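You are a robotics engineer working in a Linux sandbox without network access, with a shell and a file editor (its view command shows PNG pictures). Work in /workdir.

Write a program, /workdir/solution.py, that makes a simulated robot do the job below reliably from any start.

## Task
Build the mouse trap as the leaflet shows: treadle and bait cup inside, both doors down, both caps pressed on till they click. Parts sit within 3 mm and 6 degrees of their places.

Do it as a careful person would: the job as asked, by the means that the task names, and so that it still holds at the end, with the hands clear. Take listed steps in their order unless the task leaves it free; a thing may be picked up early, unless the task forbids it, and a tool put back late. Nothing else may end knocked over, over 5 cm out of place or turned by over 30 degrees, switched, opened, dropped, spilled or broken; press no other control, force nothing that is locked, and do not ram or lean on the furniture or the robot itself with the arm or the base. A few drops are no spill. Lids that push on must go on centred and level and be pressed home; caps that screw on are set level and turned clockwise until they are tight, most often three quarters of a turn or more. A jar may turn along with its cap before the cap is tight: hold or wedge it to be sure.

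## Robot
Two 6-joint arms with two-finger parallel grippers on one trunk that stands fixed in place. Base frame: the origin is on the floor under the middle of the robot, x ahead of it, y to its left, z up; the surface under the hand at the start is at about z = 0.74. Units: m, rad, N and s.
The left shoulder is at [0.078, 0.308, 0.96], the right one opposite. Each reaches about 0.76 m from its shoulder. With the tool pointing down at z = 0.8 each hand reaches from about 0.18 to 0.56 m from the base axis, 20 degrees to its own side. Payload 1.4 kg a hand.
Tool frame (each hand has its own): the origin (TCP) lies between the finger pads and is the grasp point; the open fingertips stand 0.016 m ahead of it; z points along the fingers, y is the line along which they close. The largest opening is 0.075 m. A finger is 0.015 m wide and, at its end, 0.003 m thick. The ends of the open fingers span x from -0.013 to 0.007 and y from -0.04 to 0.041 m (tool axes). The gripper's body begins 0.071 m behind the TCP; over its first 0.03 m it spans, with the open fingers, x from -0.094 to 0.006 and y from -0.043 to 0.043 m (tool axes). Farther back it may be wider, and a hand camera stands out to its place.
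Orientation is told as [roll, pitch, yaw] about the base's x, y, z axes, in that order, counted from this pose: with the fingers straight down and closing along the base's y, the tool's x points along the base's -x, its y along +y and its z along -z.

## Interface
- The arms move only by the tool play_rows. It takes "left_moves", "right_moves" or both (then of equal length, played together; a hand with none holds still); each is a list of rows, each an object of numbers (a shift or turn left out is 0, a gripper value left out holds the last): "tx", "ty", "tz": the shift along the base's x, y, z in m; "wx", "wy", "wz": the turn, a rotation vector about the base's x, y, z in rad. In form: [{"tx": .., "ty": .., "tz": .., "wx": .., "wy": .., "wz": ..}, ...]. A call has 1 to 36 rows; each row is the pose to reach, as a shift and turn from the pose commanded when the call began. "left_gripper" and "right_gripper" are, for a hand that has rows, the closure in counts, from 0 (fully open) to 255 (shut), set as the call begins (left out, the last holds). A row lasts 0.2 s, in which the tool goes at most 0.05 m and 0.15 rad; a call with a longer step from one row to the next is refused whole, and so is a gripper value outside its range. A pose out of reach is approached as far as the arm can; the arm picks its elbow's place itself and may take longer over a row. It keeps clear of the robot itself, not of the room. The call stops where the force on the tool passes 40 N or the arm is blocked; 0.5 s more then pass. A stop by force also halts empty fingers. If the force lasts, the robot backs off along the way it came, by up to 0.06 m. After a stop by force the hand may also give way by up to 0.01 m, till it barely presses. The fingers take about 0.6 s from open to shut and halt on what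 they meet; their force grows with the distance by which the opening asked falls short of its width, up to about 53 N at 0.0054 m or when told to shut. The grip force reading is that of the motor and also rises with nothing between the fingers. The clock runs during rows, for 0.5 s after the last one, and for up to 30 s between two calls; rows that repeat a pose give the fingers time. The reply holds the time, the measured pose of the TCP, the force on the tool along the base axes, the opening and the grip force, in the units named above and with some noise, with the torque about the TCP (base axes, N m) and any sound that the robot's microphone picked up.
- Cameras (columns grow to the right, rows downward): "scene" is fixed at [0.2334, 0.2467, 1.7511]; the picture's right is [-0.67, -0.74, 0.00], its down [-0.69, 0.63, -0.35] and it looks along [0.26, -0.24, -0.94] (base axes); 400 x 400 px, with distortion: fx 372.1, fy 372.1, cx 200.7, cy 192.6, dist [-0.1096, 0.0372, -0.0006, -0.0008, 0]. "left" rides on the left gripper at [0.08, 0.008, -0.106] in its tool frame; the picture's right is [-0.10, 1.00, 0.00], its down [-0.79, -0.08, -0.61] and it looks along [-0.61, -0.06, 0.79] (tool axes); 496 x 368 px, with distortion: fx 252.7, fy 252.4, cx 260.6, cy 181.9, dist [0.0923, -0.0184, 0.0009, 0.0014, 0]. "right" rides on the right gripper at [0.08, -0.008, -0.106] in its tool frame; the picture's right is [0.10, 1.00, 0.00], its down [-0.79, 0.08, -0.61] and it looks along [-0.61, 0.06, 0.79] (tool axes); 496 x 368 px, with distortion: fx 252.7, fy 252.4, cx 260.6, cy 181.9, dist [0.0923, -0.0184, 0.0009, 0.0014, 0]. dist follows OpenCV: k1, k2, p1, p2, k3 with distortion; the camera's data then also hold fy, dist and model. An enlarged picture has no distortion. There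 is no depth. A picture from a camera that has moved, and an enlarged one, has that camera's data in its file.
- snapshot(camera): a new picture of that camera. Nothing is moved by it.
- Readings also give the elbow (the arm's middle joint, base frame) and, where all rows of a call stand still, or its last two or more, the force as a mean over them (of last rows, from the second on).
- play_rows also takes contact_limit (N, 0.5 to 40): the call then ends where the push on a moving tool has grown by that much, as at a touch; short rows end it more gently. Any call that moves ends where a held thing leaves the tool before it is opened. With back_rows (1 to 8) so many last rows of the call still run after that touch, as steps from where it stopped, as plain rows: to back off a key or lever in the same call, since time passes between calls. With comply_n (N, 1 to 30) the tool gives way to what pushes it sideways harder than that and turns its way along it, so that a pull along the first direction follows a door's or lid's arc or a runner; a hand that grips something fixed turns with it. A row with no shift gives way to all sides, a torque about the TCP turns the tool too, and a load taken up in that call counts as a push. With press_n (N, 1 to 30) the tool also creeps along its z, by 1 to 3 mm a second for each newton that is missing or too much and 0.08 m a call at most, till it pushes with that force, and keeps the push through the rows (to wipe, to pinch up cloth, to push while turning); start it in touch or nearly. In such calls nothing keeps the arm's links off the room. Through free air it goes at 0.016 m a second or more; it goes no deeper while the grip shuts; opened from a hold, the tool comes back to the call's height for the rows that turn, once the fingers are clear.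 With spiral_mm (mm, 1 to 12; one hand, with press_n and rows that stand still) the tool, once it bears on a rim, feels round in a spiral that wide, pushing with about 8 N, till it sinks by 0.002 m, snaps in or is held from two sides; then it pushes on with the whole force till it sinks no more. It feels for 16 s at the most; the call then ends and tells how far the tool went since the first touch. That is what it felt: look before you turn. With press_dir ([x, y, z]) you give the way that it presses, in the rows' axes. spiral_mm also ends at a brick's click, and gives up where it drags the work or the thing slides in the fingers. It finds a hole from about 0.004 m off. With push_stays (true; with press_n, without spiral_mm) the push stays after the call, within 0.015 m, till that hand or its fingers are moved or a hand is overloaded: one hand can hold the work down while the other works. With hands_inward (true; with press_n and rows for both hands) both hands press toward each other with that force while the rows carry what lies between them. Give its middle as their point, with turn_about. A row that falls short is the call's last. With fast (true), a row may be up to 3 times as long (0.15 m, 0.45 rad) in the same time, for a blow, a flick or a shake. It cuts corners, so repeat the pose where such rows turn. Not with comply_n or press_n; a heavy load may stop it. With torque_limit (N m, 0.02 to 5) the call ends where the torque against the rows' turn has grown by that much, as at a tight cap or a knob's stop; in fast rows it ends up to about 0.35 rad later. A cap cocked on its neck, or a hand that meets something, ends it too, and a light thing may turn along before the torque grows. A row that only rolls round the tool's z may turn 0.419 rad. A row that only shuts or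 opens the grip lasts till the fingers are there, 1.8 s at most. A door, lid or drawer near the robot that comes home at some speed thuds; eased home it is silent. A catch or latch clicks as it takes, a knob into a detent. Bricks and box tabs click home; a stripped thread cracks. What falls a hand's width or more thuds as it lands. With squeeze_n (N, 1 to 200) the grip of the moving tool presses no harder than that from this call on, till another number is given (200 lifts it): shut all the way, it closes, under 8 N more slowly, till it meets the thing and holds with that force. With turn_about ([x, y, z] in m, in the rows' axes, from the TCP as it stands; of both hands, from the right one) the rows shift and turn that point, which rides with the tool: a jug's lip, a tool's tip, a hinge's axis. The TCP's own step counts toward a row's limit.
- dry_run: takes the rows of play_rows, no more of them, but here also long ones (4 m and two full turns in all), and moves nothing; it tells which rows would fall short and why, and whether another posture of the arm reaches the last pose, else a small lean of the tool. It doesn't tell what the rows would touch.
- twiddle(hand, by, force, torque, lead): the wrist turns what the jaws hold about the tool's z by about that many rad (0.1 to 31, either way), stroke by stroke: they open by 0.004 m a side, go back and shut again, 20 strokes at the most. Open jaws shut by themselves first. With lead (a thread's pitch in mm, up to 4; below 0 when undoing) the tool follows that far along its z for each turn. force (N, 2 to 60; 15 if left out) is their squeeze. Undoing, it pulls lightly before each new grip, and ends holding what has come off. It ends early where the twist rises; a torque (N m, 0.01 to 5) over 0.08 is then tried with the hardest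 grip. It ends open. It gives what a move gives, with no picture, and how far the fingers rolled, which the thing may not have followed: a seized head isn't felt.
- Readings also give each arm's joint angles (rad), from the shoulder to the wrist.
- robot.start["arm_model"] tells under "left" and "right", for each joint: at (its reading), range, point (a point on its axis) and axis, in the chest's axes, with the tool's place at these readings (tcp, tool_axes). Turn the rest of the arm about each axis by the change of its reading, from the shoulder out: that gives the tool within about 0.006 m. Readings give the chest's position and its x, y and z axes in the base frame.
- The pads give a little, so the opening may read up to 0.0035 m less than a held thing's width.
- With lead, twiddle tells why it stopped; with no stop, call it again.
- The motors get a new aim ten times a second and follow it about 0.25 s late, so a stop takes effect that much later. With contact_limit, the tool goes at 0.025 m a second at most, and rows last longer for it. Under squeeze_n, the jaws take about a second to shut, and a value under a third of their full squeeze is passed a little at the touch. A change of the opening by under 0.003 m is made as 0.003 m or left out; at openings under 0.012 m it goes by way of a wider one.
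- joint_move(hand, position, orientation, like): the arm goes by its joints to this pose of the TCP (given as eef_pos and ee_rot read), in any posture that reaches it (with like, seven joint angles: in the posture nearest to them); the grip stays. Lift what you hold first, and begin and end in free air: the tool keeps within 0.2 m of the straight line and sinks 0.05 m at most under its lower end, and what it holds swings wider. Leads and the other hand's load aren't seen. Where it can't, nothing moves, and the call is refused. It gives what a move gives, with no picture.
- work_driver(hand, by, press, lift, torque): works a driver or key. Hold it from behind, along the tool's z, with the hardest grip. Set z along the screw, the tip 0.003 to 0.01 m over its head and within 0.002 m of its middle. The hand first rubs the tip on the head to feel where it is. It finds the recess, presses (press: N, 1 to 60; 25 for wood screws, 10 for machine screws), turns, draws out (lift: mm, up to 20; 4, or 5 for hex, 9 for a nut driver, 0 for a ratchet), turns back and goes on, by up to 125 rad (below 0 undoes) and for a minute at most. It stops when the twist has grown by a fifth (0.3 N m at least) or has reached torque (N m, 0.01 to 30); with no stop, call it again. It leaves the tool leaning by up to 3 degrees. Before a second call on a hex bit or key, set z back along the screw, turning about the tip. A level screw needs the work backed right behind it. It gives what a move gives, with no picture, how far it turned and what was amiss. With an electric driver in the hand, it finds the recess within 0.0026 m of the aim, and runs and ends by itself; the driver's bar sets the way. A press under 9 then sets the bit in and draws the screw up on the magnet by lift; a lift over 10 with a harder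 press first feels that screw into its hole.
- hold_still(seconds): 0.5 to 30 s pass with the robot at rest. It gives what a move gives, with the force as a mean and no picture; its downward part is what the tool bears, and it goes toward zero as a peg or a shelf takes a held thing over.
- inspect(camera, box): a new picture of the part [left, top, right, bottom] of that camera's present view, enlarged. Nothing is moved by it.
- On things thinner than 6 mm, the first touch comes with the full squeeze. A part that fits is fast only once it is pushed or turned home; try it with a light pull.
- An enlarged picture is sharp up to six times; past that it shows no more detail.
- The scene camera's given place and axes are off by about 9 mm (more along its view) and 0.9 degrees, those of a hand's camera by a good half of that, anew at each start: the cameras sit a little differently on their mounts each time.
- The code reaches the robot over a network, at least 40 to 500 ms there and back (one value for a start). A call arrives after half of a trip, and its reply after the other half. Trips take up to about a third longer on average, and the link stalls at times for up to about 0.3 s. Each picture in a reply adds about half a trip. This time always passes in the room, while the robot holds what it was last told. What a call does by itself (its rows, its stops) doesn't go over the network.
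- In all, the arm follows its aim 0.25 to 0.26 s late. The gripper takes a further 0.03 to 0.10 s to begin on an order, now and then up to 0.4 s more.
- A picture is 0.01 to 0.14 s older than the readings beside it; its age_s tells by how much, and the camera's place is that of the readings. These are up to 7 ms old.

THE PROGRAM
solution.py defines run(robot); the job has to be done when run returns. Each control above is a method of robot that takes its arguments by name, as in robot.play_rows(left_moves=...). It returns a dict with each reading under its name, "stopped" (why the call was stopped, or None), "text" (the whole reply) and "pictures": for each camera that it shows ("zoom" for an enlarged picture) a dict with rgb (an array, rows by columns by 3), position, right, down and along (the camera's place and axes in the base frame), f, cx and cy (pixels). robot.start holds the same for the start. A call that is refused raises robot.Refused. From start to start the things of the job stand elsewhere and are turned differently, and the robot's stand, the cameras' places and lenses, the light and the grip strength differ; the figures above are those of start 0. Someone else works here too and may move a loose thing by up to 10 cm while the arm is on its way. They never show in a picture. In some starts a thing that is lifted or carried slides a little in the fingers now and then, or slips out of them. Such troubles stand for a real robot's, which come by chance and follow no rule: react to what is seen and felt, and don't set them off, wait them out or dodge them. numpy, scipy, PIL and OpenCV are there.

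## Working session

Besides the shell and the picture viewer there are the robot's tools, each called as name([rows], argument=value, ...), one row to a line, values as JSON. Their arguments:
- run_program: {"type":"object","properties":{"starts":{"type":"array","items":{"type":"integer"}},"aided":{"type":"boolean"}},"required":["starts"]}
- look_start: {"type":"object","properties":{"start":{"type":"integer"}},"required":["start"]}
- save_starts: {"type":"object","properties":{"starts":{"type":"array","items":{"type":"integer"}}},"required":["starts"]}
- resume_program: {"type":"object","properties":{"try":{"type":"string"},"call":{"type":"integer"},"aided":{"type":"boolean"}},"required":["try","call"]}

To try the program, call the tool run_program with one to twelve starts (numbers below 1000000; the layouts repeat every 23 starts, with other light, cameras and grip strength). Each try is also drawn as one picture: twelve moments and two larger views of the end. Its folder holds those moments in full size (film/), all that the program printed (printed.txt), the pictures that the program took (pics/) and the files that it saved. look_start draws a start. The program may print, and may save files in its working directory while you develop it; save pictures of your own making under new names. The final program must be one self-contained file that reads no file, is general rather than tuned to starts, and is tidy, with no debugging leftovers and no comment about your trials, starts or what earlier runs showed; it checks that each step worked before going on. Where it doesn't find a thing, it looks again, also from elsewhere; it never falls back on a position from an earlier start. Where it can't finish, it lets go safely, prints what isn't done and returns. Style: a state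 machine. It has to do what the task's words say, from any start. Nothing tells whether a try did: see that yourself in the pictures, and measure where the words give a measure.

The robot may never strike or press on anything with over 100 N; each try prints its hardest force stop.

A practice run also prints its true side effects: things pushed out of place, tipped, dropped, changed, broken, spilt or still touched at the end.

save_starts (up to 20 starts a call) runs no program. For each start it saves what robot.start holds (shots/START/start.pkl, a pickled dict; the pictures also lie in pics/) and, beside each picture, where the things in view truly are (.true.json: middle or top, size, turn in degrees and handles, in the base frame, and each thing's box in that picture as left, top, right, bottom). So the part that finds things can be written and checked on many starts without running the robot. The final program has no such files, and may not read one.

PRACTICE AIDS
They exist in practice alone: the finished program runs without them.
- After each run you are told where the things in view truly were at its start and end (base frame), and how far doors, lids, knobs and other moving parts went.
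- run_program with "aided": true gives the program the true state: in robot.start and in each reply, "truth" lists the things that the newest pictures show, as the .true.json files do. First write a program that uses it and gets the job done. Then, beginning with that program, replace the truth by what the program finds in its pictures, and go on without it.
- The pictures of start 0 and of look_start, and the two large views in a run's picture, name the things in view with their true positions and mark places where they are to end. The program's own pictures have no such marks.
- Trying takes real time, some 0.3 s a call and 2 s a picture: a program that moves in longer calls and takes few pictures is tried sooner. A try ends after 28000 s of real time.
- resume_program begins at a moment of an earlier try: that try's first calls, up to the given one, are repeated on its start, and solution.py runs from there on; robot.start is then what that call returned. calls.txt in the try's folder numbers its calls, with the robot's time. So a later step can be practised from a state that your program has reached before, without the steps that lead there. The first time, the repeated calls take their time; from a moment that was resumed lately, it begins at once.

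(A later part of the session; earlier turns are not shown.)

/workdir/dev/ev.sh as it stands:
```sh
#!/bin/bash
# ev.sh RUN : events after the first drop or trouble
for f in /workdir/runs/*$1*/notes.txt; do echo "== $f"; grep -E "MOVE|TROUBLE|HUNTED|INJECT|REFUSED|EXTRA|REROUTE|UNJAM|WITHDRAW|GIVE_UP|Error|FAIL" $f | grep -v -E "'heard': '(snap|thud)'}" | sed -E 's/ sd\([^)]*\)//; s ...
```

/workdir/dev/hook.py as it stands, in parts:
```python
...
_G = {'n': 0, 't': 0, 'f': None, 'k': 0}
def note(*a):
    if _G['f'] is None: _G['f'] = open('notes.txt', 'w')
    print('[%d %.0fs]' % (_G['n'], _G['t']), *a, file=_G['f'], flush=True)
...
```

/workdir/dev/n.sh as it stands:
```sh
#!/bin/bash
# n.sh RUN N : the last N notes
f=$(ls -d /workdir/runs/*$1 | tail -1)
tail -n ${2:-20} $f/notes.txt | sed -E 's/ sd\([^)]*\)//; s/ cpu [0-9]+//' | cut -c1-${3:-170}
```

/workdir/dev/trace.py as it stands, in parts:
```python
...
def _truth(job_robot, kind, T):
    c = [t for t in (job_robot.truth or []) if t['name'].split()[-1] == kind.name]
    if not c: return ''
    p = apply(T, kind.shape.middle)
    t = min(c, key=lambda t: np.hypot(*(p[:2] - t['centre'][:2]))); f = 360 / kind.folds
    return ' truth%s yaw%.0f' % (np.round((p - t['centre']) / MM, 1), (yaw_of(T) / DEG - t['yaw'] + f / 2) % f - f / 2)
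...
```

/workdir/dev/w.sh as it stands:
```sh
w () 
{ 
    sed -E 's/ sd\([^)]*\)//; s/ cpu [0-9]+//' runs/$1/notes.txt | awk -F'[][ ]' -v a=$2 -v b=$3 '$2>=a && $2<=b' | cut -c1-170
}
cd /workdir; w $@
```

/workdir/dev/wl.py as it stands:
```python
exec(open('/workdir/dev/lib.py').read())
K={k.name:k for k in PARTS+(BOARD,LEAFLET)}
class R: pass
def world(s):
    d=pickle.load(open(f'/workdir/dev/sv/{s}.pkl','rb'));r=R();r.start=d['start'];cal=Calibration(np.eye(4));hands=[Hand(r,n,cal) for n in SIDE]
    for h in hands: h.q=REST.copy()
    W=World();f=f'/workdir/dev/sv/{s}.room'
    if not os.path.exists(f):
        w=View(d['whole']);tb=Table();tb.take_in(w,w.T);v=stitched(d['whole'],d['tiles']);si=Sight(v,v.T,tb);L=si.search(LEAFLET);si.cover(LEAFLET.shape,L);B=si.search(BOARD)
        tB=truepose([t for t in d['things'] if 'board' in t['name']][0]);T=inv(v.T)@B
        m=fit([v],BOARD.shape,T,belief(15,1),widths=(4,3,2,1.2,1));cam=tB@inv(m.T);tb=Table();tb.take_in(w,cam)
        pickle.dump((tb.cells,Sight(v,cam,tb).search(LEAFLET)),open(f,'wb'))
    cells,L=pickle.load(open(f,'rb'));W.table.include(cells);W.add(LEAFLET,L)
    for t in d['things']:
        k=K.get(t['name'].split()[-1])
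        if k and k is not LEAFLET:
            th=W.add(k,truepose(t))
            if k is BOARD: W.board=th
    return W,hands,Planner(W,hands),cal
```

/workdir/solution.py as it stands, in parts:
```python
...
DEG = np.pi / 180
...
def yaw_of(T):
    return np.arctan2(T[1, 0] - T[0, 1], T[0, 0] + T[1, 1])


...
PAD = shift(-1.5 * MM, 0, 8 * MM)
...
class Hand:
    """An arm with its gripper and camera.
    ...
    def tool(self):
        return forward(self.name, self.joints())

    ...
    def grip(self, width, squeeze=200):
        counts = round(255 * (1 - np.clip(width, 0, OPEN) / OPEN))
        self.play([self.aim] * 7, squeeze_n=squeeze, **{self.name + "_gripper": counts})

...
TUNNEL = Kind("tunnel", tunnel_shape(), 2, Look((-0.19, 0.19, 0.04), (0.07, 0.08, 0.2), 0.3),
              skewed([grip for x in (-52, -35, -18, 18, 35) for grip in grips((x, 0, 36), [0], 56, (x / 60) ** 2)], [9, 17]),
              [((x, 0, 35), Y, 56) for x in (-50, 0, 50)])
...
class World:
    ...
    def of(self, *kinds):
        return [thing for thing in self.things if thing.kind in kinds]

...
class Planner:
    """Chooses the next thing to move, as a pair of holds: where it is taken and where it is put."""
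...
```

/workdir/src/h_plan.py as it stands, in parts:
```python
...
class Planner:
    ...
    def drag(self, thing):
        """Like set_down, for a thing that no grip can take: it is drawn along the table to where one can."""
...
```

```bash
cd /workdir/dev; cat > x_tun.py <<'E'

def _nm(s):
    _G['moves'] = _G.get('moves', 0) + 1
    th = s.world.of(TUNNEL)[0]; note('TUNNEL', th.T[:3, 3], yaw_of(th.T) / DEG, _truth(_G['job'].robot, TUNNEL, th.T))
    if _G['moves'] > 3: return None
    picks = s.picks(th); note('picks', [(p.hand.name, round(p.cost, 1)) for p in picks])
    if picks: return None
    c, a, b = s.drag(th)
    if a: note('DRAG', a.hand.name, (a.grip.G @ PAD)[:3, 3], [m[:2, 3].round(2).tolist() for m in b.track])
    return a and (a, b)
Planner.next_move = _nm
_gl = Hand.glide
def _glide(s, T):
    _gl(s, T); r = s.robot.snapshot(camera='scene')
    note(' glide', s.tool()[:3, 3].round(4), 'aim', T[:3, 3].round(4), s.force, [(np.round(t['centre'], 3).tolist(), round(t['yaw'])) for t in r.get('truth', []) if 'tunnel' in t['name']])
Hand.glide = _glide
E
cd /workdir; cat src/*.py dev/hook.py dev/trace.py dev/x_tun.py > solution.py; (cd dev; nohup python t12.py cap 2 0 1 2 3 4 5 6 7 > a.txt 2>&1 &)
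```

```text
(no output)
```

run_program(starts=[18], aided=true)

```text
start 18: the program ran to its end; ended at 100 s after 64 calls; force stops 0; side effects: none; picture: runs/028_start18/film.png
truly, at the start (base frame, m): trap board middle [0.576, -0.16, 0.784], turned 58.0 degrees; trap treadle middle [0.449, -0.041, 0.754], turned -75.0 degrees; bait cup middle [0.408, -0.392, 0.752], turned 106.0 degrees; mesh tunnel middle [0.738, -0.033, 0.77], turned 101.0 degrees; carrying handle middle [0.312, -0.279, 0.759], turned 46.0 degrees; door guide middle [0.611, 0.054, 0.779], turned -117.0 degrees; drop door middle [0.289, -0.432, 0.797], turned -135.0 degrees; door guide middle [0.52, 0.008, 0.779], turned -168.0 degrees; drop door middle [0.25, -0.472, 0.797], turned -135.0 degrees; push cap middle [0.398, -0.316, 0.748], turned 49.0 degrees; push cap middle [0.431, -0.152, 0.748], turned 124.0 degrees; mouse trap leaflet middle [0.66, -0.377, 0.873], turned -134.0 degrees
truly, at the end (base frame, m): trap board middle [0.576, -0.16, 0.784], turned 58.0 degrees; trap treadle middle [0.449, -0.041, 0.754], turned -75.0 degrees; bait cup middle [0.408, -0.392, 0.752], turned 106.0 degrees; mesh tunnel middle [0.738, -0.033, 0.77], turned 101.0 degrees; carrying handle middle [0.312, -0.279, 0.759], turned 46.0 degrees; door guide middle [0.611, 0.054, 0.779], turned -117.0 degrees; drop door middle [0.289, -0.432, 0.797], turned -135.0 degrees; door guide middle [0.52, 0.008, 0.779], turned -168.0 degrees; drop door middle [0.25, -0.472, 0.797], turned -135.0 degrees; push cap middle [0.398, -0.316, 0.748], turned 49.0 degrees; push cap middle [0.431, -0.152, 0.748], turned 124.0 degrees
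There is no way to fetch the treadle.
Not built in: treadle, cup, guide, guide, tunnel, door, door, handle, cap, cap
calls 64 cpu 20
```

```bash
cd /workdir; dev/n.sh 028_start18 4; sed -n '/^_gl = /,$p' dev/x_tun.py > dev/x_gl.py; cat src/*.py dev/hook.py dev/trace.py dev/x_gl.py > solution.py
```

```text
[60 84s] picks []
[60 84s] GIVE_UP
[62 97s]  grip 24.8 -> 24.8
[64 100s]  grip 24.8 -> 24.8
```

run_program(starts=[18], aided=true)

```text
start 18: the program ran to its end; ended at 2286 s after 1417 calls; force stops 0; side effects: none; picture: runs/029_start18/film.png
truly, at the start (base frame, m): trap board middle [0.576, -0.16, 0.784], turned 58.0 degrees; trap treadle middle [0.449, -0.041, 0.754], turned -75.0 degrees; bait cup middle [0.408, -0.392, 0.752], turned 106.0 degrees; mesh tunnel middle [0.738, -0.033, 0.77], turned 101.0 degrees; carrying handle middle [0.312, -0.279, 0.759], turned 46.0 degrees; door guide middle [0.611, 0.054, 0.779], turned -117.0 degrees; drop door middle [0.289, -0.432, 0.797], turned -135.0 degrees; door guide middle [0.52, 0.008, 0.779], turned -168.0 degrees; drop door middle [0.25, -0.472, 0.797], turned -135.0 degrees; push cap middle [0.398, -0.316, 0.748], turned 49.0 degrees; push cap middle [0.431, -0.152, 0.748], turned 124.0 degrees; mouse trap leaflet middle [0.66, -0.377, 0.873], turned -134.0 degrees
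truly, at the end (base frame, m): trap board middle [0.328, -0.248, 0.784], turned 27.0 degrees; trap treadle middle [0.308, -0.258, 0.768], turned 27.0 degrees; bait cup middle [0.362, -0.231, 0.766], turned 132.0 degrees; mesh tunnel middle [0.329, -0.248, 0.784], turned 27.0 degrees; carrying handle middle [0.328, -0.248, 0.833], turned 27.0 degrees; door guide middle [0.399, -0.212, 0.793], turned -153.0 degrees; drop door middle [0.258, -0.283, 0.805], turned -154.0 degrees; door guide middle [0.258, -0.283, 0.793], turned 27.0 degrees; drop door middle [0.399, -0.213, 0.805], turned -153.0 degrees; push cap middle [0.309, -0.209, 0.827], turned -16.0 degrees; push cap middle [0.347, -0.286, 0.827], turned 75.0 degrees
The trap is built.
calls 1417 cpu 700
```

```bash
cd /workdir; dev/ev.sh 029_start18 1; grep glide runs/029_start18/notes.txt | cut -c1-170; cat dev/a.txt
```

```text
== /workdir/runs/029_start18/notes.txt
[60] MOVE handle right 12 w13 0.0 0.0 [ 0.3077 -0.2871] -> [ 0.375 -0.6 ]
[97] MOVE board right 30 w6 0.4 0.7 [ 0.5729 -0.1709] -> [ 0.325 -0.25 ]
[127] MOVE treadle right 0 w4 0.5 0.0 [ 0.448 -0.0498] -> seat
[170] MOVE cup right 12 w24 0.0 0.0 [ 0.4016 -0.4013] -> seat
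[213] MOVE guide right 17 w16 1.8 0.1 [ 0.5186 -0.0022] -> seat
[257] MOVE guide left 46 w16 1.2 1.2 [0.61 0.0419] -> seat
[311] MOVE tunnel right 66 w0 3.4 1.7 [ 0.737 -0.0467] -> [0.577 0.0133]
[347] MOVE tunnel right 66 w0 2.0 1.7 [ 0.7307 -0.0475] -> [0.5707 0.0725]
[386] board #107 q0.00 n0 FAIL
[398] board #108 q0.00 n0 FAIL
[410] board #109 q0.00 n0 FAIL
[420] HUNTED 1 tunnel [(512, 0.74), (512, 0.74)] at [ 0.726 -0.047 0.738] up [ 0. -0.03 1. ] low -3.2 truth[ 5.9 -16.6 -2.3] yaw-2
[420] MOVE tunnel right 66 w0 3.4 1.7 [ 0.726 -0.0467] -> [ 0.566 -0.1867]
[453] EXTRA {'the right wrist leant on something, up to 12 N': ''}
[455] EXTRA {'the right wrist leant on something, up to 11 N': ''}
[458] MOVE tunnel right 55 w0 2.8 1.2 [ 0.7125 -0.0576] -> [ 0.5525 -0.0576]
[499] MOVE tunnel right 55 w0 4.3 1.2 [ 0.708 -0.0539] -> [ 0.548 -0.0539]
[536] MOVE tunnel right 55 w0 5.8 1.2 [ 0.7088 -0.0527] -> [ 0.5488 -0.0527]
[572] MOVE tunnel right 55 w0 7.2 1.2 [ 0.7068 -0.0541] -> [ 0.5468 -0.0541]
[610] MOVE tunnel right 55 w0 8.7 1.2 [ 0.7064 -0.0542] -> [ 0.5464 -0.0542]
[646] MOVE tunnel right 55 w0 10.2 1.2 [ 0.7063 -0.0542] -> [ 0.5463 -0.0542]
[683] MOVE tunnel right 55 w0 11.7 1.2 [ 0.7064 -0.0553] -> [ 0.5464 -0.0553]
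[723] MOVE tunnel right 55 w0 13.2 1.2 [ 0.7064 -0.055 ] -> [ 0.5464 -0.055 ]
[759] MOVE tunnel right 55 w0 14.7 1.2 [ 0.7058 -0.0542] -> [ 0.5658 -0.0542]
[793] MOVE tunnel right 55 w0 16.2 1.2 [ 0.7058 -0.055 ] -> [ 0.5658 -0.055 ]
[827] MOVE tunnel right 55 w0 17.7 1.2 [ 0.7053 -0.0545] -> [ 0.5653 -0.0545]
[867] MOVE tunnel right 55 w0 19.1 1.2 [ 0.7028 -0.0548] -> [ 0.5628 -0.0548]
[902] MOVE tunnel right 55 w0 20.6 1.2 [ 0.7045 -0.0556] -> [ 0.5645 -0.0556]
[936] MOVE tunnel right 55 w0 22.1 1.2 [ 0.7032 -0.0556] -> [ 0.5632 -0.0556]
[970] MOVE tunnel right 55 w0 23.6 1.2 [ 0.7041 -0.0546] -> [ 0.5641 -0.0546]
[1004] MOVE tunnel right 55 w0 25.1 1.2 [ 0.7036 -0.0555] -> [ 0.5636 -0.0555]
[1039] MOVE tunnel right 36 w56 0.6 0.6 [ 0.5904 -0.0472] -> [ 0.5 -0.025]
[1075] MOVE tunnel right 12 w56 0.6 0.4 [ 0.5087 -0.0189] -> seat
[1133] MOVE door right 12 w39 0.2 0.1 [ 0.2428 -0.478 ] -> seat
[1195] MOVE door right 12 w39 0.1 0.1 [ 0.2836 -0.4366] -> seat
[1257] MOVE handle right 12 w13 0.0 0.1 [ 0.3748 -0.6017] -> seat
[1305] MOVE cap right 12 w15 0.0 0.0 [ 0.4276 -0.1617] -> seat
[1349] MOVE cap right 12 w15 0.0 0.1 [ 0.3928 -0.3259] -> seat
[329 548s]  glide [ 0.7328 -0.0926  0.8086] aim [ 0.7304 -0.0944  0.8044] [2.2, 0.2, 0.1] [([0.734, -0.033, 0.77], 99)]
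[331 551s]  glide [ 0.7141 -0.0937  0.8096] aim [ 0.7104 -0.0944  0.8046] [1.9, 0.9, 0.2] [([0.731, -0.033, 0.77], 97)]
[333 553s]  glide [ 0.6933 -0.0933  0.809 ] aim [ 0.6904 -0.0944  0.8056] [0.5, 0.0, -0.1] [([0.73, -0.033, 0.77], 97)]
[335 555s]  glide [ 0.6703 -0.0943  0.8037] aim [ 0.6704 -0.0944  0.805 ] [1.1, 0.8, -0.4] [([0.732, -0.033, 0.77], 96)]
[337 557s]  glide [ 0.6493 -0.0943  0.7977] aim [ 0.6504 -0.0944  0.7997] [0.6, -0.7, -1.2] [([0.732, -0.033, 0.77], 96)]
[339 560s]  glide [ 0.6305 -0.0745  0.7913] aim [ 0.6304 -0.0744  0.7937] [0.4, 0.3, -0.3] [([0.732, -0.033, 0.77], 96)]
[341 563s]  glide [ 0.6116 -0.053   0.7862] aim [ 0.6104 -0.0544  0.7873] [-0.7, -0.5, 0.3] [([0.732, -0.033, 0.77], 96)]
[343 566s]  glide [ 0.5912 -0.0336  0.7799] aim [ 0.5904 -0.0344  0.7822] [1.0, 0.2, -1.0] [([0.732, -0.033, 0.77], 96)]
[366 611s]  glide [ 0.7225 -0.086   0.8084] aim [ 0.7198 -0.0876  0.8039] [2.4, 0.7, 0.6] [([0.728, -0.033, 0.77], 95)]
[368 613s]  glide [ 0.7026 -0.0873  0.808 ] aim [ 0.6998 -0.0876  0.8044] [-0.7, -1.0, -0.3] [([0.725, -0.034, 0.77], 93)]
[370 616s]  glide [ 0.6828 -0.0676  0.809 ] aim [ 0.6798 -0.0676  0.804 ] [1.5, -0.2, -0.3] [([0.721, -0.031, 0.77], 93)]
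[372 619s]  glide [ 0.6593 -0.0466  0.8029] aim [ 0.6598 -0.0476  0.805 ] [-0.7, 0.0, -1.0] [([0.721, -0.03, 0.77], 93)]
[374 622s]  glide [ 0.6398 -0.0269  0.7985] aim [ 0.6398 -0.0276  0.7989] [-0.3, -0.9, 0.1] [([0.721, -0.03, 0.77], 93)]
[376 624s]  glide [ 0.6199 -0.0068  0.7934] aim [ 0.6198 -0.0076  0.7945] [0.6, 0.8, 1.0] [([0.721, -0.03, 0.77], 93)]
[378 627s]  glide [0.6007 0.0124 0.788 ] aim [0.5998 0.0124 0.7894] [0.8, 0.2, 0.1] [([0.721, -0.03, 0.77], 93)]
[380 630s]  glide [0.5797 0.0333 0.7845] aim [0.5798 0.0324 0.784 ] [-0.8, -0.8, 0.7] [([0.721, -0.03, 0.77], 93)]
[440 722s]  glide [ 0.7093 -0.0854  0.8094] aim [ 0.7061 -0.0866  0.8043] [1.8, 0.2, -1.7] [([0.718, -0.031, 0.77], 91)]
[442 725s]  glide [ 0.6894 -0.1051  0.8093] aim [ 0.6861 -0.1066  0.8054] [0.2, 1.6, -0.7] [([0.714, -0.034, 0.77], 89)]
[444 728s]  glide [ 0.6685 -0.1263  0.8083] aim [ 0.6661 -0.1266  0.8053] [1.9, 0.3, 0.0] [([0.712, -0.039, 0.77], 88)]
[446 730s]  glide [ 0.6461 -0.1457  0.8028] aim [ 0.6461 -0.1466  0.8043] [0.0, 0.4, -1.6] [([0.711, -0.039, 0.77], 88)]
[448 733s]  glide [ 0.6264 -0.1659  0.7967] aim [ 0.6261 -0.1666  0.7988] [0.2, -0.5, -1.0] [([0.711, -0.039, 0.77], 88)]
[450 736s]  glide [ 0.6056 -0.1867  0.7907] aim [ 0.6061 -0.1866  0.7927] [1.2, -0.1, -1.0] [([0.711, -0.039, 0.77], 88)]
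[452 739s]  glide [ 0.586  -0.2056  0.7846] aim [ 0.5861 -0.2066  0.7867] [0.2, 0.3, -1.2] [([0.711, -0.039, 0.77], 88)]
[454 742s]  glide [ 0.573  -0.2243  0.7961] aim [ 0.5661 -0.2266  0.7806] [0.7, 1.3, 1.6] [([0.711, -0.039, 0.77], 88)]
[481 795s]  glide [ 0.7057 -0.0998  0.8147] aim [ 0.6989 -0.1012  0.8091] [2.3, 0.3, 0.5] [([0.711, -0.039, 0.77], 88)]
[483 798s]  glide [ 0.6832 -0.1006  0.8142] aim [ 0.6789 -0.1012  0.8107] [2.0, 0.2, -0.1] [([0.711, -0.039, 0.77], 87)]
[485 800s]  glide [ 0.6618 -0.1011  0.8091] aim [ 0.6589 -0.1012  0.8102] [1.2, -0.1, -1.2] [([0.711, -0.04, 0.77], 87)]
[487 802s]  glide [ 0.6393 -0.1016  0.802 ] aim [ 0.6389 -0.1012  0.8051] [-0.1, 0.3, -0.4] [([0.711, -0.04, 0.77], 87)]
[489 804s]  glide [ 0.6188 -0.1019  0.7945] aim [ 0.6189 -0.1012  0.798 ] [1.5, -0.3, -0.9] [([0.711, -0.04, 0.77], 87)]
[491 806s]  glide [ 0.6001 -0.101   0.7894] aim [ 0.5989 -0.1012  0.7905] [1.2, 0.5, -1.3] [([0.711, -0.04, 0.77], 87)]
[493 809s]  glide [ 0.5795 -0.101   0.7834] aim [ 0.5789 -0.1012  0.7854] [1.4, 0.6, 0.0] [([0.711, -0.04, 0.77], 87)]
[495 811s]  glide [ 0.5603 -0.102   0.7765] aim [ 0.5589 -0.1012  0.7794] [1.0, 0.7, -0.1] [([0.711, -0.04, 0.77], 87)]
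[518 854s]  glide [ 0.7034 -0.0992  0.8147] aim [ 0.698  -0.1011  0.809 ] [3.7, 1.5, 0.6] [([0.711, -0.04, 0.77], 87)]
[520 857s]  glide [ 0.6825 -0.0994  0.8145] aim [ 0.678  -0.1011  0.8107] [3.6, 1.5, 1.4] [([0.71, -0.04, 0.77], 87)]
[522 859s]  glide [ 0.6579 -0.1011  0.8075] aim [ 0.658  -0.1011  0.8105] [0.3, -0.4, 0.9] [([0.71, -0.04, 0.77], 87)]
[524 861s]  glide [ 0.6377 -0.102   0.8   ] aim [ 0.638  -0.1011  0.8035] [0.9, 0.1, 0.2] [([0.71, -0.04, 0.77], 87)]
[526 863s]  glide [ 0.6175 -0.1013  0.7926] aim [ 0.618  -0.1011  0.796 ] [1.0, 0.7, -1.0] [([0.71, -0.04, 0.77], 87)]
[528 866s]  glide [ 0.596  -0.1005  0.7834] aim [ 0.598  -0.1011  0.7886] [0.0, 0.3, -0.5] [([0.71, -0.04, 0.77], 87)]
[530 868s]  glide [ 0.5772 -0.1006  0.7771] aim [ 0.578  -0.1011  0.7794] [0.4, 0.3, -1.1] [([0.71, -0.04, 0.77], 87)]
[532 870s]  glide [ 0.5568 -0.1017  0.7705] aim [ 0.558  -0.1011  0.7731] [1.1, -0.5, -1.1] [([0.71, -0.04, 0.77], 87)]
[554 911s]  glide [ 0.7028 -0.0992  0.8133] aim [ 0.6983 -0.1009  0.8096] [0.1, -0.1, 1.3] [([0.71, -0.04, 0.77], 87)]
[556 913s]  glide [ 0.683  -0.0998  0.814 ] aim [ 0.6783 -0.1009  0.8093] [1.1, -0.1, 1.2] [([0.71, -0.04, 0.77], 87)]
[558 915s]  glide [ 0.6595 -0.1003  0.8087] aim [ 0.6583 -0.1009  0.81  ] [0.9, 0.7, -0.9] [([0.71, -0.04, 0.77], 87)]
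[560 918s]  glide [ 0.6366 -0.1011  0.8001] aim [ 0.6383 -0.1009  0.8047] [0.8, -0.1, -0.4] [([0.71, -0.04, 0.77], 87)]
[562 920s]  glide [ 0.617  -0.1014  0.7926] aim [ 0.6183 -0.1009  0.7961] [1.3, 0.9, -0.8] [([0.71, -0.04, 0.77], 87)]
[564 922s]  glide [ 0.5976 -0.1016  0.7861] aim [ 0.5983 -0.1009  0.7886] [0.5, 0.2, -1.4] [([0.71, -0.04, 0.77], 87)]
[566 924s]  glide [ 0.576  -0.101   0.7797] aim [ 0.5783 -0.1009  0.7821] [0.7, 0.3, -1.0] [([0.71, -0.04, 0.77], 87)]
[568 927s]  glide [ 0.5581 -0.1011  0.773 ] aim [ 0.5583 -0.1009  0.7757] [1.5, 0.9, -0.6] [([0.71, -0.04, 0.77], 87)]
[592 974s]  glide [ 0.7041 -0.1005  0.8143] aim [ 0.6964 -0.1009  0.81  ] [2.0, 0.1, 1.3] [([0.71, -0.04, 0.77], 87)]
[594 976s]  glide [ 0.6824 -0.1009  0.8142] aim [ 0.6764 -0.1009  0.8103] [2.0, -0.1, 0.0] [([0.709, -0.04, 0.77], 87)]
[596 978s]  glide [ 0.6587 -0.101   0.8084] aim [ 0.6564 -0.1009  0.8102] [-0.2, 1.0, 0.2] [([0.709, -0.04, 0.77], 87)]
[598 980s]  glide [ 0.638  -0.1027  0.8027] aim [ 0.6364 -0.1009  0.8044] [0.9, 1.3, -1.9] [([0.709, -0.04, 0.77], 87)]
[600 983s]  glide [ 0.6168 -0.1017  0.7953] aim [ 0.6164 -0.1009  0.7987] [1.6, 0.6, -0.6] [([0.709, -0.04, 0.77], 87)]
[602 985s]  glide [ 0.5967 -0.1019  0.7879] aim [ 0.5964 -0.1009  0.7913] [0.7, 0.6, -0.4] [([0.709, -0.04, 0.77], 87)]
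[604 987s]  glide [ 0.5762 -0.1024  0.7797] aim [ 0.5764 -0.1009  0.7839] [0.8, 0.0, -0.7] [([0.709, -0.04, 0.77], 87)]
[606 989s]  glide [ 0.5582 -0.1014  0.7733] aim [ 0.5564 -0.1009  0.7757] [-0.1, -0.2, -0.8] [([0.709, -0.04, 0.77], 87)]
[628 1033s]  glide [ 0.7007 -0.0998  0.8137] aim [ 0.6962 -0.1016  0.8101] [1.8, 1.0, 1.2] [([0.709, -0.04, 0.77], 87)]
[630 1035s]  glide [ 0.6813 -0.1003  0.8138] aim [ 0.6762 -0.1016  0.8097] [2.2, 0.3, 1.2] [([0.709, -0.04, 0.77], 87)]
[632 1037s]  glide [ 0.6578 -0.1004  0.808 ] aim [ 0.6562 -0.1016  0.8098] [0.3, 0.5, 0.0] [([0.709, -0.04, 0.77], 87)]
[634 1040s]  glide [ 0.6347 -0.0996  0.7995] aim [ 0.6362 -0.1016  0.804 ] [1.6, 0.8, -0.1] [([0.709, -0.04, 0.77], 87)]
[636 1042s]  glide [ 0.6155 -0.1012  0.7917] aim [ 0.6162 -0.1016  0.7955] [1.0, 0.6, 0.4] [([0.709, -0.04, 0.77], 87)]
[638 1044s]  glide [ 0.5959 -0.101   0.7844] aim [ 0.5962 -0.1016  0.7877] [1.1, 0.5, -0.8] [([0.709, -0.04, 0.77], 87)]
[640 1046s]  glide [ 0.5762 -0.1022  0.7765] aim [ 0.5762 -0.1016  0.7804] [1.9, -0.3, -1.1] [([0.709, -0.04, 0.77], 87)]
[642 1048s]  glide [ 0.5553 -0.0997  0.769 ] aim [ 0.5562 -0.1016  0.7725] [0.4, 0.9, -1.4] [([0.709, -0.04, 0.77], 87)]
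[665 1095s]  glide [ 0.7051 -0.1007  0.8144] aim [ 0.6961 -0.1013  0.8084] [2.0, 0.8, 0.2] [([0.709, -0.04, 0.77], 87)]
[667 1097s]  glide [ 0.6829 -0.0986  0.8143] aim [ 0.6761 -0.1013  0.8104] [1.6, 0.9, 0.8] [([0.709, -0.04, 0.77], 87)]
[669 1100s]  glide [ 0.6583 -0.1029  0.8077] aim [ 0.6561 -0.1013  0.8103] [-0.6, -0.1, 0.1] [([0.709, -0.04, 0.77], 87)]
[671 1102s]  glide [ 0.6376 -0.1028  0.8006] aim [ 0.6361 -0.1013  0.8037] [1.2, 1.0, 0.0] [([0.709, -0.04, 0.77], 87)]
[673 1104s]  glide [ 0.6166 -0.1022  0.7941] aim [ 0.6161 -0.1013  0.7966] [1.4, 0.7, -0.1] [([0.709, -0.04, 0.77], 87)]
[675 1106s]  glide [ 0.5969 -0.1005  0.7876] aim [ 0.5961 -0.1013  0.7901] [1.0, 0.9, -1.0] [([0.709, -0.04, 0.77], 87)]
[677 1108s]  glide [ 0.5769 -0.1024  0.7804] aim [ 0.5761 -0.1013  0.7836] [1.4, 0.8, -0.9] [([0.709, -0.04, 0.77], 87)]
[679 1111s]  glide [ 0.5569 -0.1023  0.7737] aim [ 0.5561 -0.1013  0.7764] [0.9, 0.2, -0.8] [([0.709, -0.04, 0.77], 87)]
[705 1160s]  glide [ 0.7022 -0.0995  0.8136] aim [ 0.6961 -0.1008  0.8094] [1.2, 0.8, 1.1] [([0.709, -0.04, 0.77], 87)]
[707 1162s]  glide [ 0.6809 -0.0993  0.8138] aim [ 0.6761 -0.1008  0.8096] [2.0, -0.9, 1.8] [([0.709, -0.04, 0.77], 86)]
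[709 1164s]  glide [ 0.6584 -0.0993  0.8077] aim [ 0.6561 -0.1008  0.8098] [0.6, -0.2, 0.6] [([0.709, -0.04, 0.77], 86)]
[711 1167s]  glide [ 0.635  -0.1014  0.7993] aim [ 0.6361 -0.1008  0.8037] [0.9, 0.3, -1.0] [([0.709, -0.04, 0.77], 86)]
[713 1169s]  glide [ 0.6159 -0.1     0.7917] aim [ 0.6161 -0.1008  0.7953] [0.9, -0.2, -0.2] [([0.709, -0.04, 0.77], 86)]
[715 1171s]  glide [ 0.5962 -0.0995  0.7847] aim [ 0.5961 -0.1008  0.7877] [1.8, 0.0, -0.7] [([0.709, -0.04, 0.77], 86)]
[717 1174s]  glide [ 0.5755 -0.1013  0.7792] aim [ 0.5761 -0.1008  0.7807] [1.7, 0.2, -1.3] [([0.709, -0.04, 0.77], 86)]
[719 1176s]  glide [ 0.5564 -0.1012  0.7724] aim [ 0.5561 -0.1008  0.7752] [1.1, 0.9, -1.6] [([0.709, -0.04, 0.77], 86)]
[741 1222s]  glide [ 0.7009 -0.0999  0.8146] aim [ 0.6949 -0.101   0.8105] [1.5, 0.4, 0.3] [([0.709, -0.04, 0.77], 86)]
[743 1224s]  glide [ 0.6803 -0.0998  0.8149] aim [ 0.6749 -0.101   0.8106] [0.6, 0.3, 0.8] [([0.709, -0.04, 0.77], 86)]
[745 1227s]  glide [ 0.6562 -0.1017  0.8091] aim [ 0.6549 -0.101   0.8109] [1.0, -0.2, -0.7] [([0.709, -0.04, 0.77], 86)]
[747 1229s]  glide [ 0.6349 -0.102   0.8008] aim [ 0.6349 -0.101   0.8051] [1.5, 0.4, -1.0] [([0.709, -0.04, 0.77], 86)]
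[749 1231s]  glide [ 0.6149 -0.1013  0.7954] aim [ 0.6149 -0.101   0.7968] [0.5, 1.2, -0.4] [([0.709, -0.04, 0.77], 86)]
[751 1233s]  glide [ 0.5957 -0.1006  0.7891] aim [ 0.5949 -0.101   0.7914] [0.7, 0.4, -0.4] [([0.709, -0.04, 0.77], 86)]
[753 1236s]  glide [ 0.5756 -0.1012  0.782 ] aim [ 0.5749 -0.101   0.7851] [1.3, 0.0, 0.4] [([0.709, -0.04, 0.77], 86)]
[755 1238s]  glide [ 0.5557 -0.1015  0.7749] aim [ 0.5549 -0.101   0.778 ] [0.0, 0.0, 0.7] [([0.709, -0.04, 0.77], 86)]
[777 1283s]  glide [ 0.7023 -0.102   0.8137] aim [ 0.696  -0.1011  0.8106] [2.1, 0.6, 0.5] [([0.708, -0.04, 0.77], 86)]
[779 1285s]  glide [ 0.6798 -0.1001  0.8139] aim [ 0.676  -0.1011  0.8097] [1.8, 0.1, 0.0] [([0.708, -0.04, 0.77], 86)]
[781 1287s]  glide [ 0.6576 -0.1013  0.8111] aim [ 0.656  -0.1011  0.8099] [1.0, -0.1, -0.4] [([0.708, -0.04, 0.77], 86)]
[783 1290s]  glide [ 0.6365 -0.1025  0.8057] aim [ 0.636  -0.1011  0.8071] [1.6, 0.5, 0.8] [([0.708, -0.04, 0.77], 86)]
[785 1292s]  glide [ 0.6158 -0.1028  0.7998] aim [ 0.616  -0.1011  0.8017] [1.3, -0.4, -0.7] [([0.708, -0.04, 0.77], 86)]
[787 1294s]  glide [ 0.596  -0.1035  0.7934] aim [ 0.596  -0.1011  0.7958] [-0.7, -1.0, 0.6] [([0.708, -0.04, 0.77], 86)]
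[789 1296s]  glide [ 0.576  -0.1018  0.7864] aim [ 0.576  -0.1011  0.7894] [0.3, 0.7, -1.0] [([0.708, -0.04, 0.77], 86)]
[811 1342s]  glide [ 0.6989 -0.102   0.8147] aim [ 0.6945 -0.1015  0.8101] [1.6, 0.5, 0.1] [([0.707, -0.04, 0.77], 86)]
[813 1345s]  glide [ 0.6798 -0.1015  0.8151] aim [ 0.6745 -0.1015  0.8107] [1.1, 0.6, 0.6] [([0.707, -0.04, 0.77], 85)]
[815 1347s]  glide [ 0.6566 -0.1016  0.8108] aim [ 0.6545 -0.1015  0.8111] [1.1, 0.5, -1.0] [([0.707, -0.04, 0.77], 85)]
[817 1349s]  glide [ 0.6348 -0.1031  0.8033] aim [ 0.6345 -0.1015  0.8068] [0.1, 0.2, -0.3] [([0.707, -0.04, 0.77], 85)]
[819 1351s]  glide [ 0.6136 -0.1027  0.7964] aim [ 0.6145 -0.1015  0.7993] [1.4, 0.3, -0.8] [([0.707, -0.04, 0.77], 85)]
[821 1354s]  glide [ 0.594  -0.1016  0.7896] aim [ 0.5945 -0.1015  0.7924] [1.2, 0.4, -0.5] [([0.707, -0.04, 0.77], 85)]
[823 1356s]  glide [ 0.5727 -0.1013  0.7833] aim [ 0.5745 -0.1015  0.7856] [1.0, 1.0, -0.9] [([0.707, -0.04, 0.77], 85)]
[851 1407s]  glide [ 0.701  -0.1002  0.8146] aim [ 0.6942 -0.1021  0.8079] [1.3, -0.2, 1.7] [([0.707, -0.04, 0.77], 85)]
[853 1409s]  glide [ 0.6791 -0.1008  0.8145] aim [ 0.6742 -0.1021  0.8106] [1.5, 0.2, 1.0] [([0.707, -0.04, 0.77], 85)]
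[855 1412s]  glide [ 0.656  -0.1031  0.8091] aim [ 0.6542 -0.1021  0.8105] [1.1, -0.1, -1.5] [([0.707, -0.04, 0.77], 85)]
[857 1414s]  glide [ 0.6336 -0.1034  0.8014] aim [ 0.6342 -0.1021  0.8051] [1.7, 0.7, 0.4] [([0.707, -0.04, 0.77], 85)]
[859 1416s]  glide [ 0.6132 -0.1037  0.7935] aim [ 0.6142 -0.1021  0.7974] [0.8, -1.2, 0.0] [([0.707, -0.04, 0.77], 85)]
[861 1418s]  glide [ 0.593  -0.1028  0.7867] aim [ 0.5942 -0.1021  0.7895] [1.4, 0.2, -0.7] [([0.707, -0.04, 0.77], 85)]
[863 1420s]  glide [ 0.5742 -0.1026  0.7799] aim [ 0.5742 -0.1021  0.7827] [0.3, 0.3, 0.1] [([0.707, -0.04, 0.77], 85)]
[886 1467s]  glide [ 0.698  -0.1017  0.8132] aim [ 0.6928 -0.1018  0.8088] [1.7, -0.1, 1.2] [([0.707, -0.04, 0.77], 85)]
[888 1469s]  glide [ 0.6764 -0.1013  0.8138] aim [ 0.6728 -0.1018  0.8092] [3.2, 0.7, 0.6] [([0.706, -0.04, 0.77], 85)]
[890 1471s]  glide [ 0.6534 -0.1025  0.8084] aim [ 0.6528 -0.1018  0.8098] [1.3, 0.7, -1.1] [([0.706, -0.04, 0.77], 85)]
[892 1474s]  glide [ 0.6319 -0.1025  0.8025] aim [ 0.6328 -0.1018  0.8044] [1.5, 0.1, -0.1] [([0.706, -0.04, 0.77], 85)]
[894 1476s]  glide [ 0.6119 -0.1029  0.7965] aim [ 0.6128 -0.1018  0.7985] [0.6, -0.4, -0.3] [([0.706, -0.04, 0.77], 85)]
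[896 1478s]  glide [ 0.5912 -0.103   0.7891] aim [ 0.5928 -0.1018  0.7925] [1.2, 0.4, -1.3] [([0.706, -0.04, 0.77], 85)]
[898 1480s]  glide [ 0.5713 -0.1032  0.7824] aim [ 0.5728 -0.1018  0.7851] [0.8, -0.6, -1.0] [([0.706, -0.04, 0.77], 85)]
[920 1526s]  glide [ 0.6983 -0.1033  0.8145] aim [ 0.6926 -0.1019  0.8106] [2.1, 0.5, 1.0] [([0.706, -0.04, 0.77], 85)]
[922 1528s]  glide [ 0.6783 -0.1026  0.8144] aim [ 0.6726 -0.1019  0.8105] [2.1, 0.7, 1.4] [([0.706, -0.04, 0.77], 85)]
[924 1530s]  glide [ 0.6551 -0.1025  0.8096] aim [ 0.6526 -0.1019  0.8104] [1.3, 0.2, -0.5] [([0.706, -0.04, 0.77], 85)]
[926 1532s]  glide [ 0.6334 -0.1048  0.8034] aim [ 0.6326 -0.1019  0.8056] [2.1, 0.3, -1.3] [([0.706, -0.04, 0.77], 85)]
[928 1535s]  glide [ 0.6129 -0.1027  0.7963] aim [ 0.6126 -0.1019  0.7994] [1.3, -0.4, -0.5] [([0.706, -0.04, 0.77], 85)]
[930 1537s]  glide [ 0.5919 -0.1042  0.7886] aim [ 0.5926 -0.1019  0.7923] [0.4, 0.3, -1.6] [([0.706, -0.04, 0.77], 85)]
[932 1539s]  glide [ 0.5728 -0.1041  0.7819] aim [ 0.5726 -0.1019  0.7846] [1.7, 0.0, 0.4] [([0.706, -0.04, 0.77], 85)]
[954 1584s]  glide [ 0.6974 -0.102   0.8131] aim [ 0.6921 -0.1025  0.8101] [2.7, -0.5, 0.2] [([0.706, -0.04, 0.77], 85)]
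[956 1586s]  glide [ 0.6786 -0.1012  0.8141] aim [ 0.6721 -0.1025  0.8091] [-0.8, -0.6, 1.7] [([0.706, -0.04, 0.77], 85)]
[958 1589s]  glide [ 0.6555 -0.1023  0.8097] aim [ 0.6521 -0.1025  0.8101] [3.5, 0.8, -1.3] [([0.706, -0.04, 0.77], 85)]
[960 1591s]  glide [ 0.6313 -0.1016  0.8012] aim [ 0.6321 -0.1025  0.8057] [1.4, 0.2, -2.1] [([0.706, -0.04, 0.77], 85)]
[962 1593s]  glide [ 0.6111 -0.1024  0.7936] aim [ 0.6121 -0.1025  0.7972] [0.1, 0.9, 0.1] [([0.706, -0.04, 0.77], 85)]
[964 1595s]  glide [ 0.5911 -0.1016  0.7845] aim [ 0.5921 -0.1025  0.7896] [1.6, 0.1, -0.6] [([0.706, -0.04, 0.77], 85)]
[966 1597s]  glide [ 0.5707 -0.1032  0.7773] aim [ 0.5721 -0.1025  0.7805] [1.1, -0.2, -0.8] [([0.706, -0.04, 0.77], 85)]
[988 1640s]  glide [ 0.6982 -0.1021  0.8143] aim [ 0.6928 -0.1024  0.8102] [2.4, -0.3, 1.0] [([0.706, -0.04, 0.77], 85)]
[990 1642s]  glide [ 0.6775 -0.1019  0.815 ] aim [ 0.6728 -0.1024  0.8103] [1.7, 0.2, 1.5] [([0.706, -0.04, 0.77], 85)]
[992 1644s]  glide [ 0.6549 -0.1019  0.811 ] aim [ 0.6528 -0.1024  0.811 ] [2.2, 0.7, -1.0] [([0.706, -0.04, 0.77], 85)]
[994 1647s]  glide [ 0.633  -0.1035  0.8058] aim [ 0.6328 -0.1024  0.807 ] [1.1, 0.0, -0.2] [([0.706, -0.04, 0.77], 85)]
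[996 1649s]  glide [ 0.6123 -0.1029  0.7973] aim [ 0.6128 -0.1024  0.8018] [1.1, -0.1, 0.4] [([0.706, -0.04, 0.77], 85)]
[998 1651s]  glide [ 0.5921 -0.1033  0.7901] aim [ 0.5928 -0.1024  0.7933] [1.6, 1.1, -1.5] [([0.706, -0.04, 0.77], 85)]
[1000 1653s]  glide [ 0.5726 -0.1042  0.7823] aim [ 0.5728 -0.1024  0.7861] [1.2, 1.2, -1.3] [([0.706, -0.04, 0.77], 85)]
[1023 1699s]  glide [ 0.6971 -0.1016  0.8119] aim [ 0.6933 -0.1028  0.8088] [2.2, -0.6, -0.1] [([0.687, -0.039, 0.77], 76)]
[1025 1701s]  glide [ 0.6777 -0.1022  0.8113] aim [ 0.6733 -0.1028  0.8079] [1.5, 0.1, 1.2] [([0.673, -0.038, 0.77], 71)]
[1027 1704s]  glide [ 0.6565 -0.101   0.8112] aim [ 0.6533 -0.1028  0.8073] [1.6, -1.0, 1.7] [([0.656, -0.036, 0.77], 65)]
[1029 1706s]  glide [ 0.6378 -0.1023  0.8111] aim [ 0.6333 -0.1028  0.8072] [1.0, -0.3, 1.4] [([0.641, -0.036, 0.77], 61)]
[1031 1708s]  glide [ 0.6174 -0.1017  0.811 ] aim [ 0.6133 -0.1028  0.8071] [1.9, -0.1, 1.1] [([0.625, -0.036, 0.77], 56)]
[1033 1710s]  glide [ 0.5973 -0.101   0.8118] aim [ 0.5933 -0.1028  0.807 ] [2.1, 0.6, 0.0] [([0.608, -0.035, 0.77], 52)]
[1035 1713s]  glide [ 0.5773 -0.1024  0.8111] aim [ 0.5733 -0.1028  0.8078] [1.1, -0.1, -0.4] [([0.593, -0.035, 0.77], 47)]
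0 0 41s  cap:R12 DROP[0.48 -0.08 up[ 0 -1  0]] cap:R24 STUCK
0 1 85s  cap:R12 cap:R24 DROP[0.53 -0.09 up[ 0  0 -1]] cap:R156> cap:R175> cap:R175> cap:R175> cap:R175> cap:R175> cap:R175> STUCK
1 0 119s  cap:R12 DROP[0.36 -0.07 up[-1 -1  0]] cap:R90> cap:R54> cap:R12 cap:R24
1 1 59s  cap:R12 cap:R24 DROP[0.48 -0.18 up[-1  0  0]] cap:R66> cap:R24
2 0 108s  cap:R12 DROP[0.31 -0.05 up[ 0 -1  0]] cap:R102!edge> cap:L41> cap:R12 cap:R12
2 1 48s  cap:R12 cap:R12 DROP[0.50 -0.30 up[-1  0  0]] cap:R41> cap:R12
3 0 123s  cap:R12 DROP[0.37 -0.34 up[ 0 -1  0]] cap:R95> cap:R78> cap:R12 cap:R12
3 1 41s  cap:R12 cap:R12 DROP[0.45 -0.12 up[ 0 -1  0]] cap:R41> cap:R12
4 0 36s  cap:R12 DROP[0.36 -0.17 up[1 1 0]] cap:R12 STUCK
4 1 56s  cap:R12 cap:R12 DROP[0.43 -0.26 up[-1  1  0]] cap:R85> cap:R47> cap:R12
5 0 145s  cap:R12 DROP[0.43 -0.16 up[0 1 0]] cap:R90> cap:R95> cap:R66> cap:R12 cap:R12
5 1 31s  cap:R12 cap:R12 DROP[0.31 -0.04 up[-1  0  0]] STUCK
6 0 104s  cap:R12 DROP[0.42 -0.29 up[1 1 0]] cap:R85> cap:R41> cap:R12 cap:R12
6 1 43s  cap:R12 cap:R12 DROP[0.51 -0.33 up[-1 -1  0]] cap:R90> cap:R78> cap:R12
7 0 41s  cap:R12 DROP[0.31 -0.26 up[ 1 -1  0]] cap:R54> cap:R12 cap:R12
7 1 32s  cap:R12 cap:R12 DROP[0.33 -0.30 up[-1  0  0]] cap:R114> cap:R59> cap:R12
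```

```bash
cd /workdir; dev/w.sh 029_start18 970 988 | grep -v glide | cut -c1-150; echo; dev/w.sh 029_start18 1004 1039 | grep -v glide | cut -c1-150; cat dev/ov.py | head -20; cat dev/lib.py | head -40
```

```text
[970 1602s]  loose #176 q0.76 n294 d(-0.23 2.10 -0.38 | -1.85 -0.06 0.76)  truth[ -1.3 -14.9   0. ] yaw-0
[970 1602s] PLAN
[970 1602s] MOVE tunnel right lean 55 w0 cost 23.6 1.2 [ 0.7041 -0.0546] -> [ 0.5641 -0.0546]
[970 1602s] APPROACH
[971 1622s]  grip 0.0 -> 0.0
[974 1623s]  loose #177 q0.73 n106 d(1.14 1.78 -0.85 | -0.46 -0.22 -0.01)  truth[ -2.7 -15.7  -0.9] yaw-1
[974 1623s] GRASP
[975 1627s]  settle (-2.63 -0.17 -1.67 | 0.10 -0.18 0.17) looks 0
[976 1627s]  loose #178 q0.74 n179 d(2.61 2.09 -3.41 | -1.45 0.27 2.07)  truth[ -0.4 -18.6   0.3] yaw-1
[977 1630s]  settle (1.67 0.71 0.48 | -0.12 0.11 -0.41) looks 1
[978 1630s]  loose #179 q0.68 n175 d(0.15 -1.84 0.07 | -0.99 0.49 3.08)  truth[  1.5 -18.5   0.1] yaw-2
[986 1638s]  descend 8.9 (3.53 0.22 8.92 | -1.16 0.54 0.12) lags [-2.8, 0.3, 0.0, -0.1, -0.1, -1.2, 0.3, 4.5] F [-1.0, 0.1, 1.6]
[986 1638s] DRAG

[1004 1658s]  loose #180 q0.77 n294 d(-0.22 3.21 -0.63 | -2.41 0.21 0.58)  truth[ -1.8 -15.7  -0.6] yaw-1
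[1004 1658s] PLAN
[1004 1658s] MOVE tunnel right lean 55 w0 cost 25.1 1.2 [ 0.7036 -0.0555] -> [ 0.5636 -0.0555]
[1004 1658s] APPROACH
[1005 1679s]  grip 0.0 -> 0.0
[1008 1680s]  loose #181 q0.76 n105 d(0.22 2.65 -0.95 | -0.29 0.15 -0.41)  truth[ -3.  -15.5  -1. ] yaw-1
[1008 1680s] GRASP
[1009 1685s]  settle (1.30 2.45 -3.35 | 0.12 -0.28 0.37) looks 0
[1010 1685s]  loose #182 q0.74 n180 d(1.60 1.59 -1.26 | -1.20 0.27 0.38)  truth[ -1.  -17.6   0.2] yaw-1
[1011 1688s]  settle (1.75 -0.43 0.32 | -0.07 0.19 -0.20) looks 1
[1012 1688s]  loose #183 q0.67 n177 d(0.46 -0.30 -0.22 | -1.11 0.27 1.55)  truth[  2.3 -19.    0.5] yaw-2
[1021 1697s]  descend 7.1 (4.48 0.39 7.07 | -1.53 0.01 0.32) lags [-0.9, -1.1, -2.0, -1.6, -2.3, -1.2, 4.3, 7.1] F [-1.6, -1.5, 1.8]
[1021 1697s] DRAG
[1039 1718s]  loose #184 q0.75 n213 d(0.19 -0.10 0.75 | -0.49 -0.39 -0.18)  truth[ -2.3 -13.4   0. ] yaw-1
[1039 1718s] PLAN
[1039 1718s] MOVE tunnel right lean 36 w56 cost 0.6 0.6 [ 0.5904 -0.0472] -> [ 0.5   -0.025]
[1039 1718s] APPROACH
import sys,cv2,glob,numpy as np
run=glob.glob('/workdir/runs/*'+sys.argv[1])[-1] if not sys.argv[1][0]=='/' else sys.argv[1]
run=sorted(glob.glob('/workdir/runs/*'+sys.argv[1]))[-1] if not sys.argv[1][0]=='/' else sys.argv[1]
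ks=[]
for a in sys.argv[2:]:
    ks+=list(range(int(a.split('-')[0]),int(a.split('-')[-1])+1))
ims=[cv2.imread(f'{run}/ov/{k:03d}.jpg') for k in ks];ims=[cv2.resize(i,(496,369)) for i in ims if i is not None]
n=3 if len(ims)>4 else 2
if len(ims)<=2: ims=[cv2.resize(i,None,fx=1.5,fy=1.5,interpolation=cv2.INTER_CUBIC) for i in ims];n=len(ims)
while len(ims)%n: ims.append(ims[0]*0)
cv2.imwrite('/workdir/dev/o.png',np.vstack([np.hstack(ims[k:k+n]) for k in range(0,len(ims),n)]))
import os
os.environ["OMP_NUM_THREADS"]=os.environ["OPENBLAS_NUM_THREADS"]="1"
import glob
for _f in sorted(glob.glob('/workdir/src/*.py'))+['/workdir/dev/dbg.py']: exec(compile(open(_f).read(),_f,'exec'))
```

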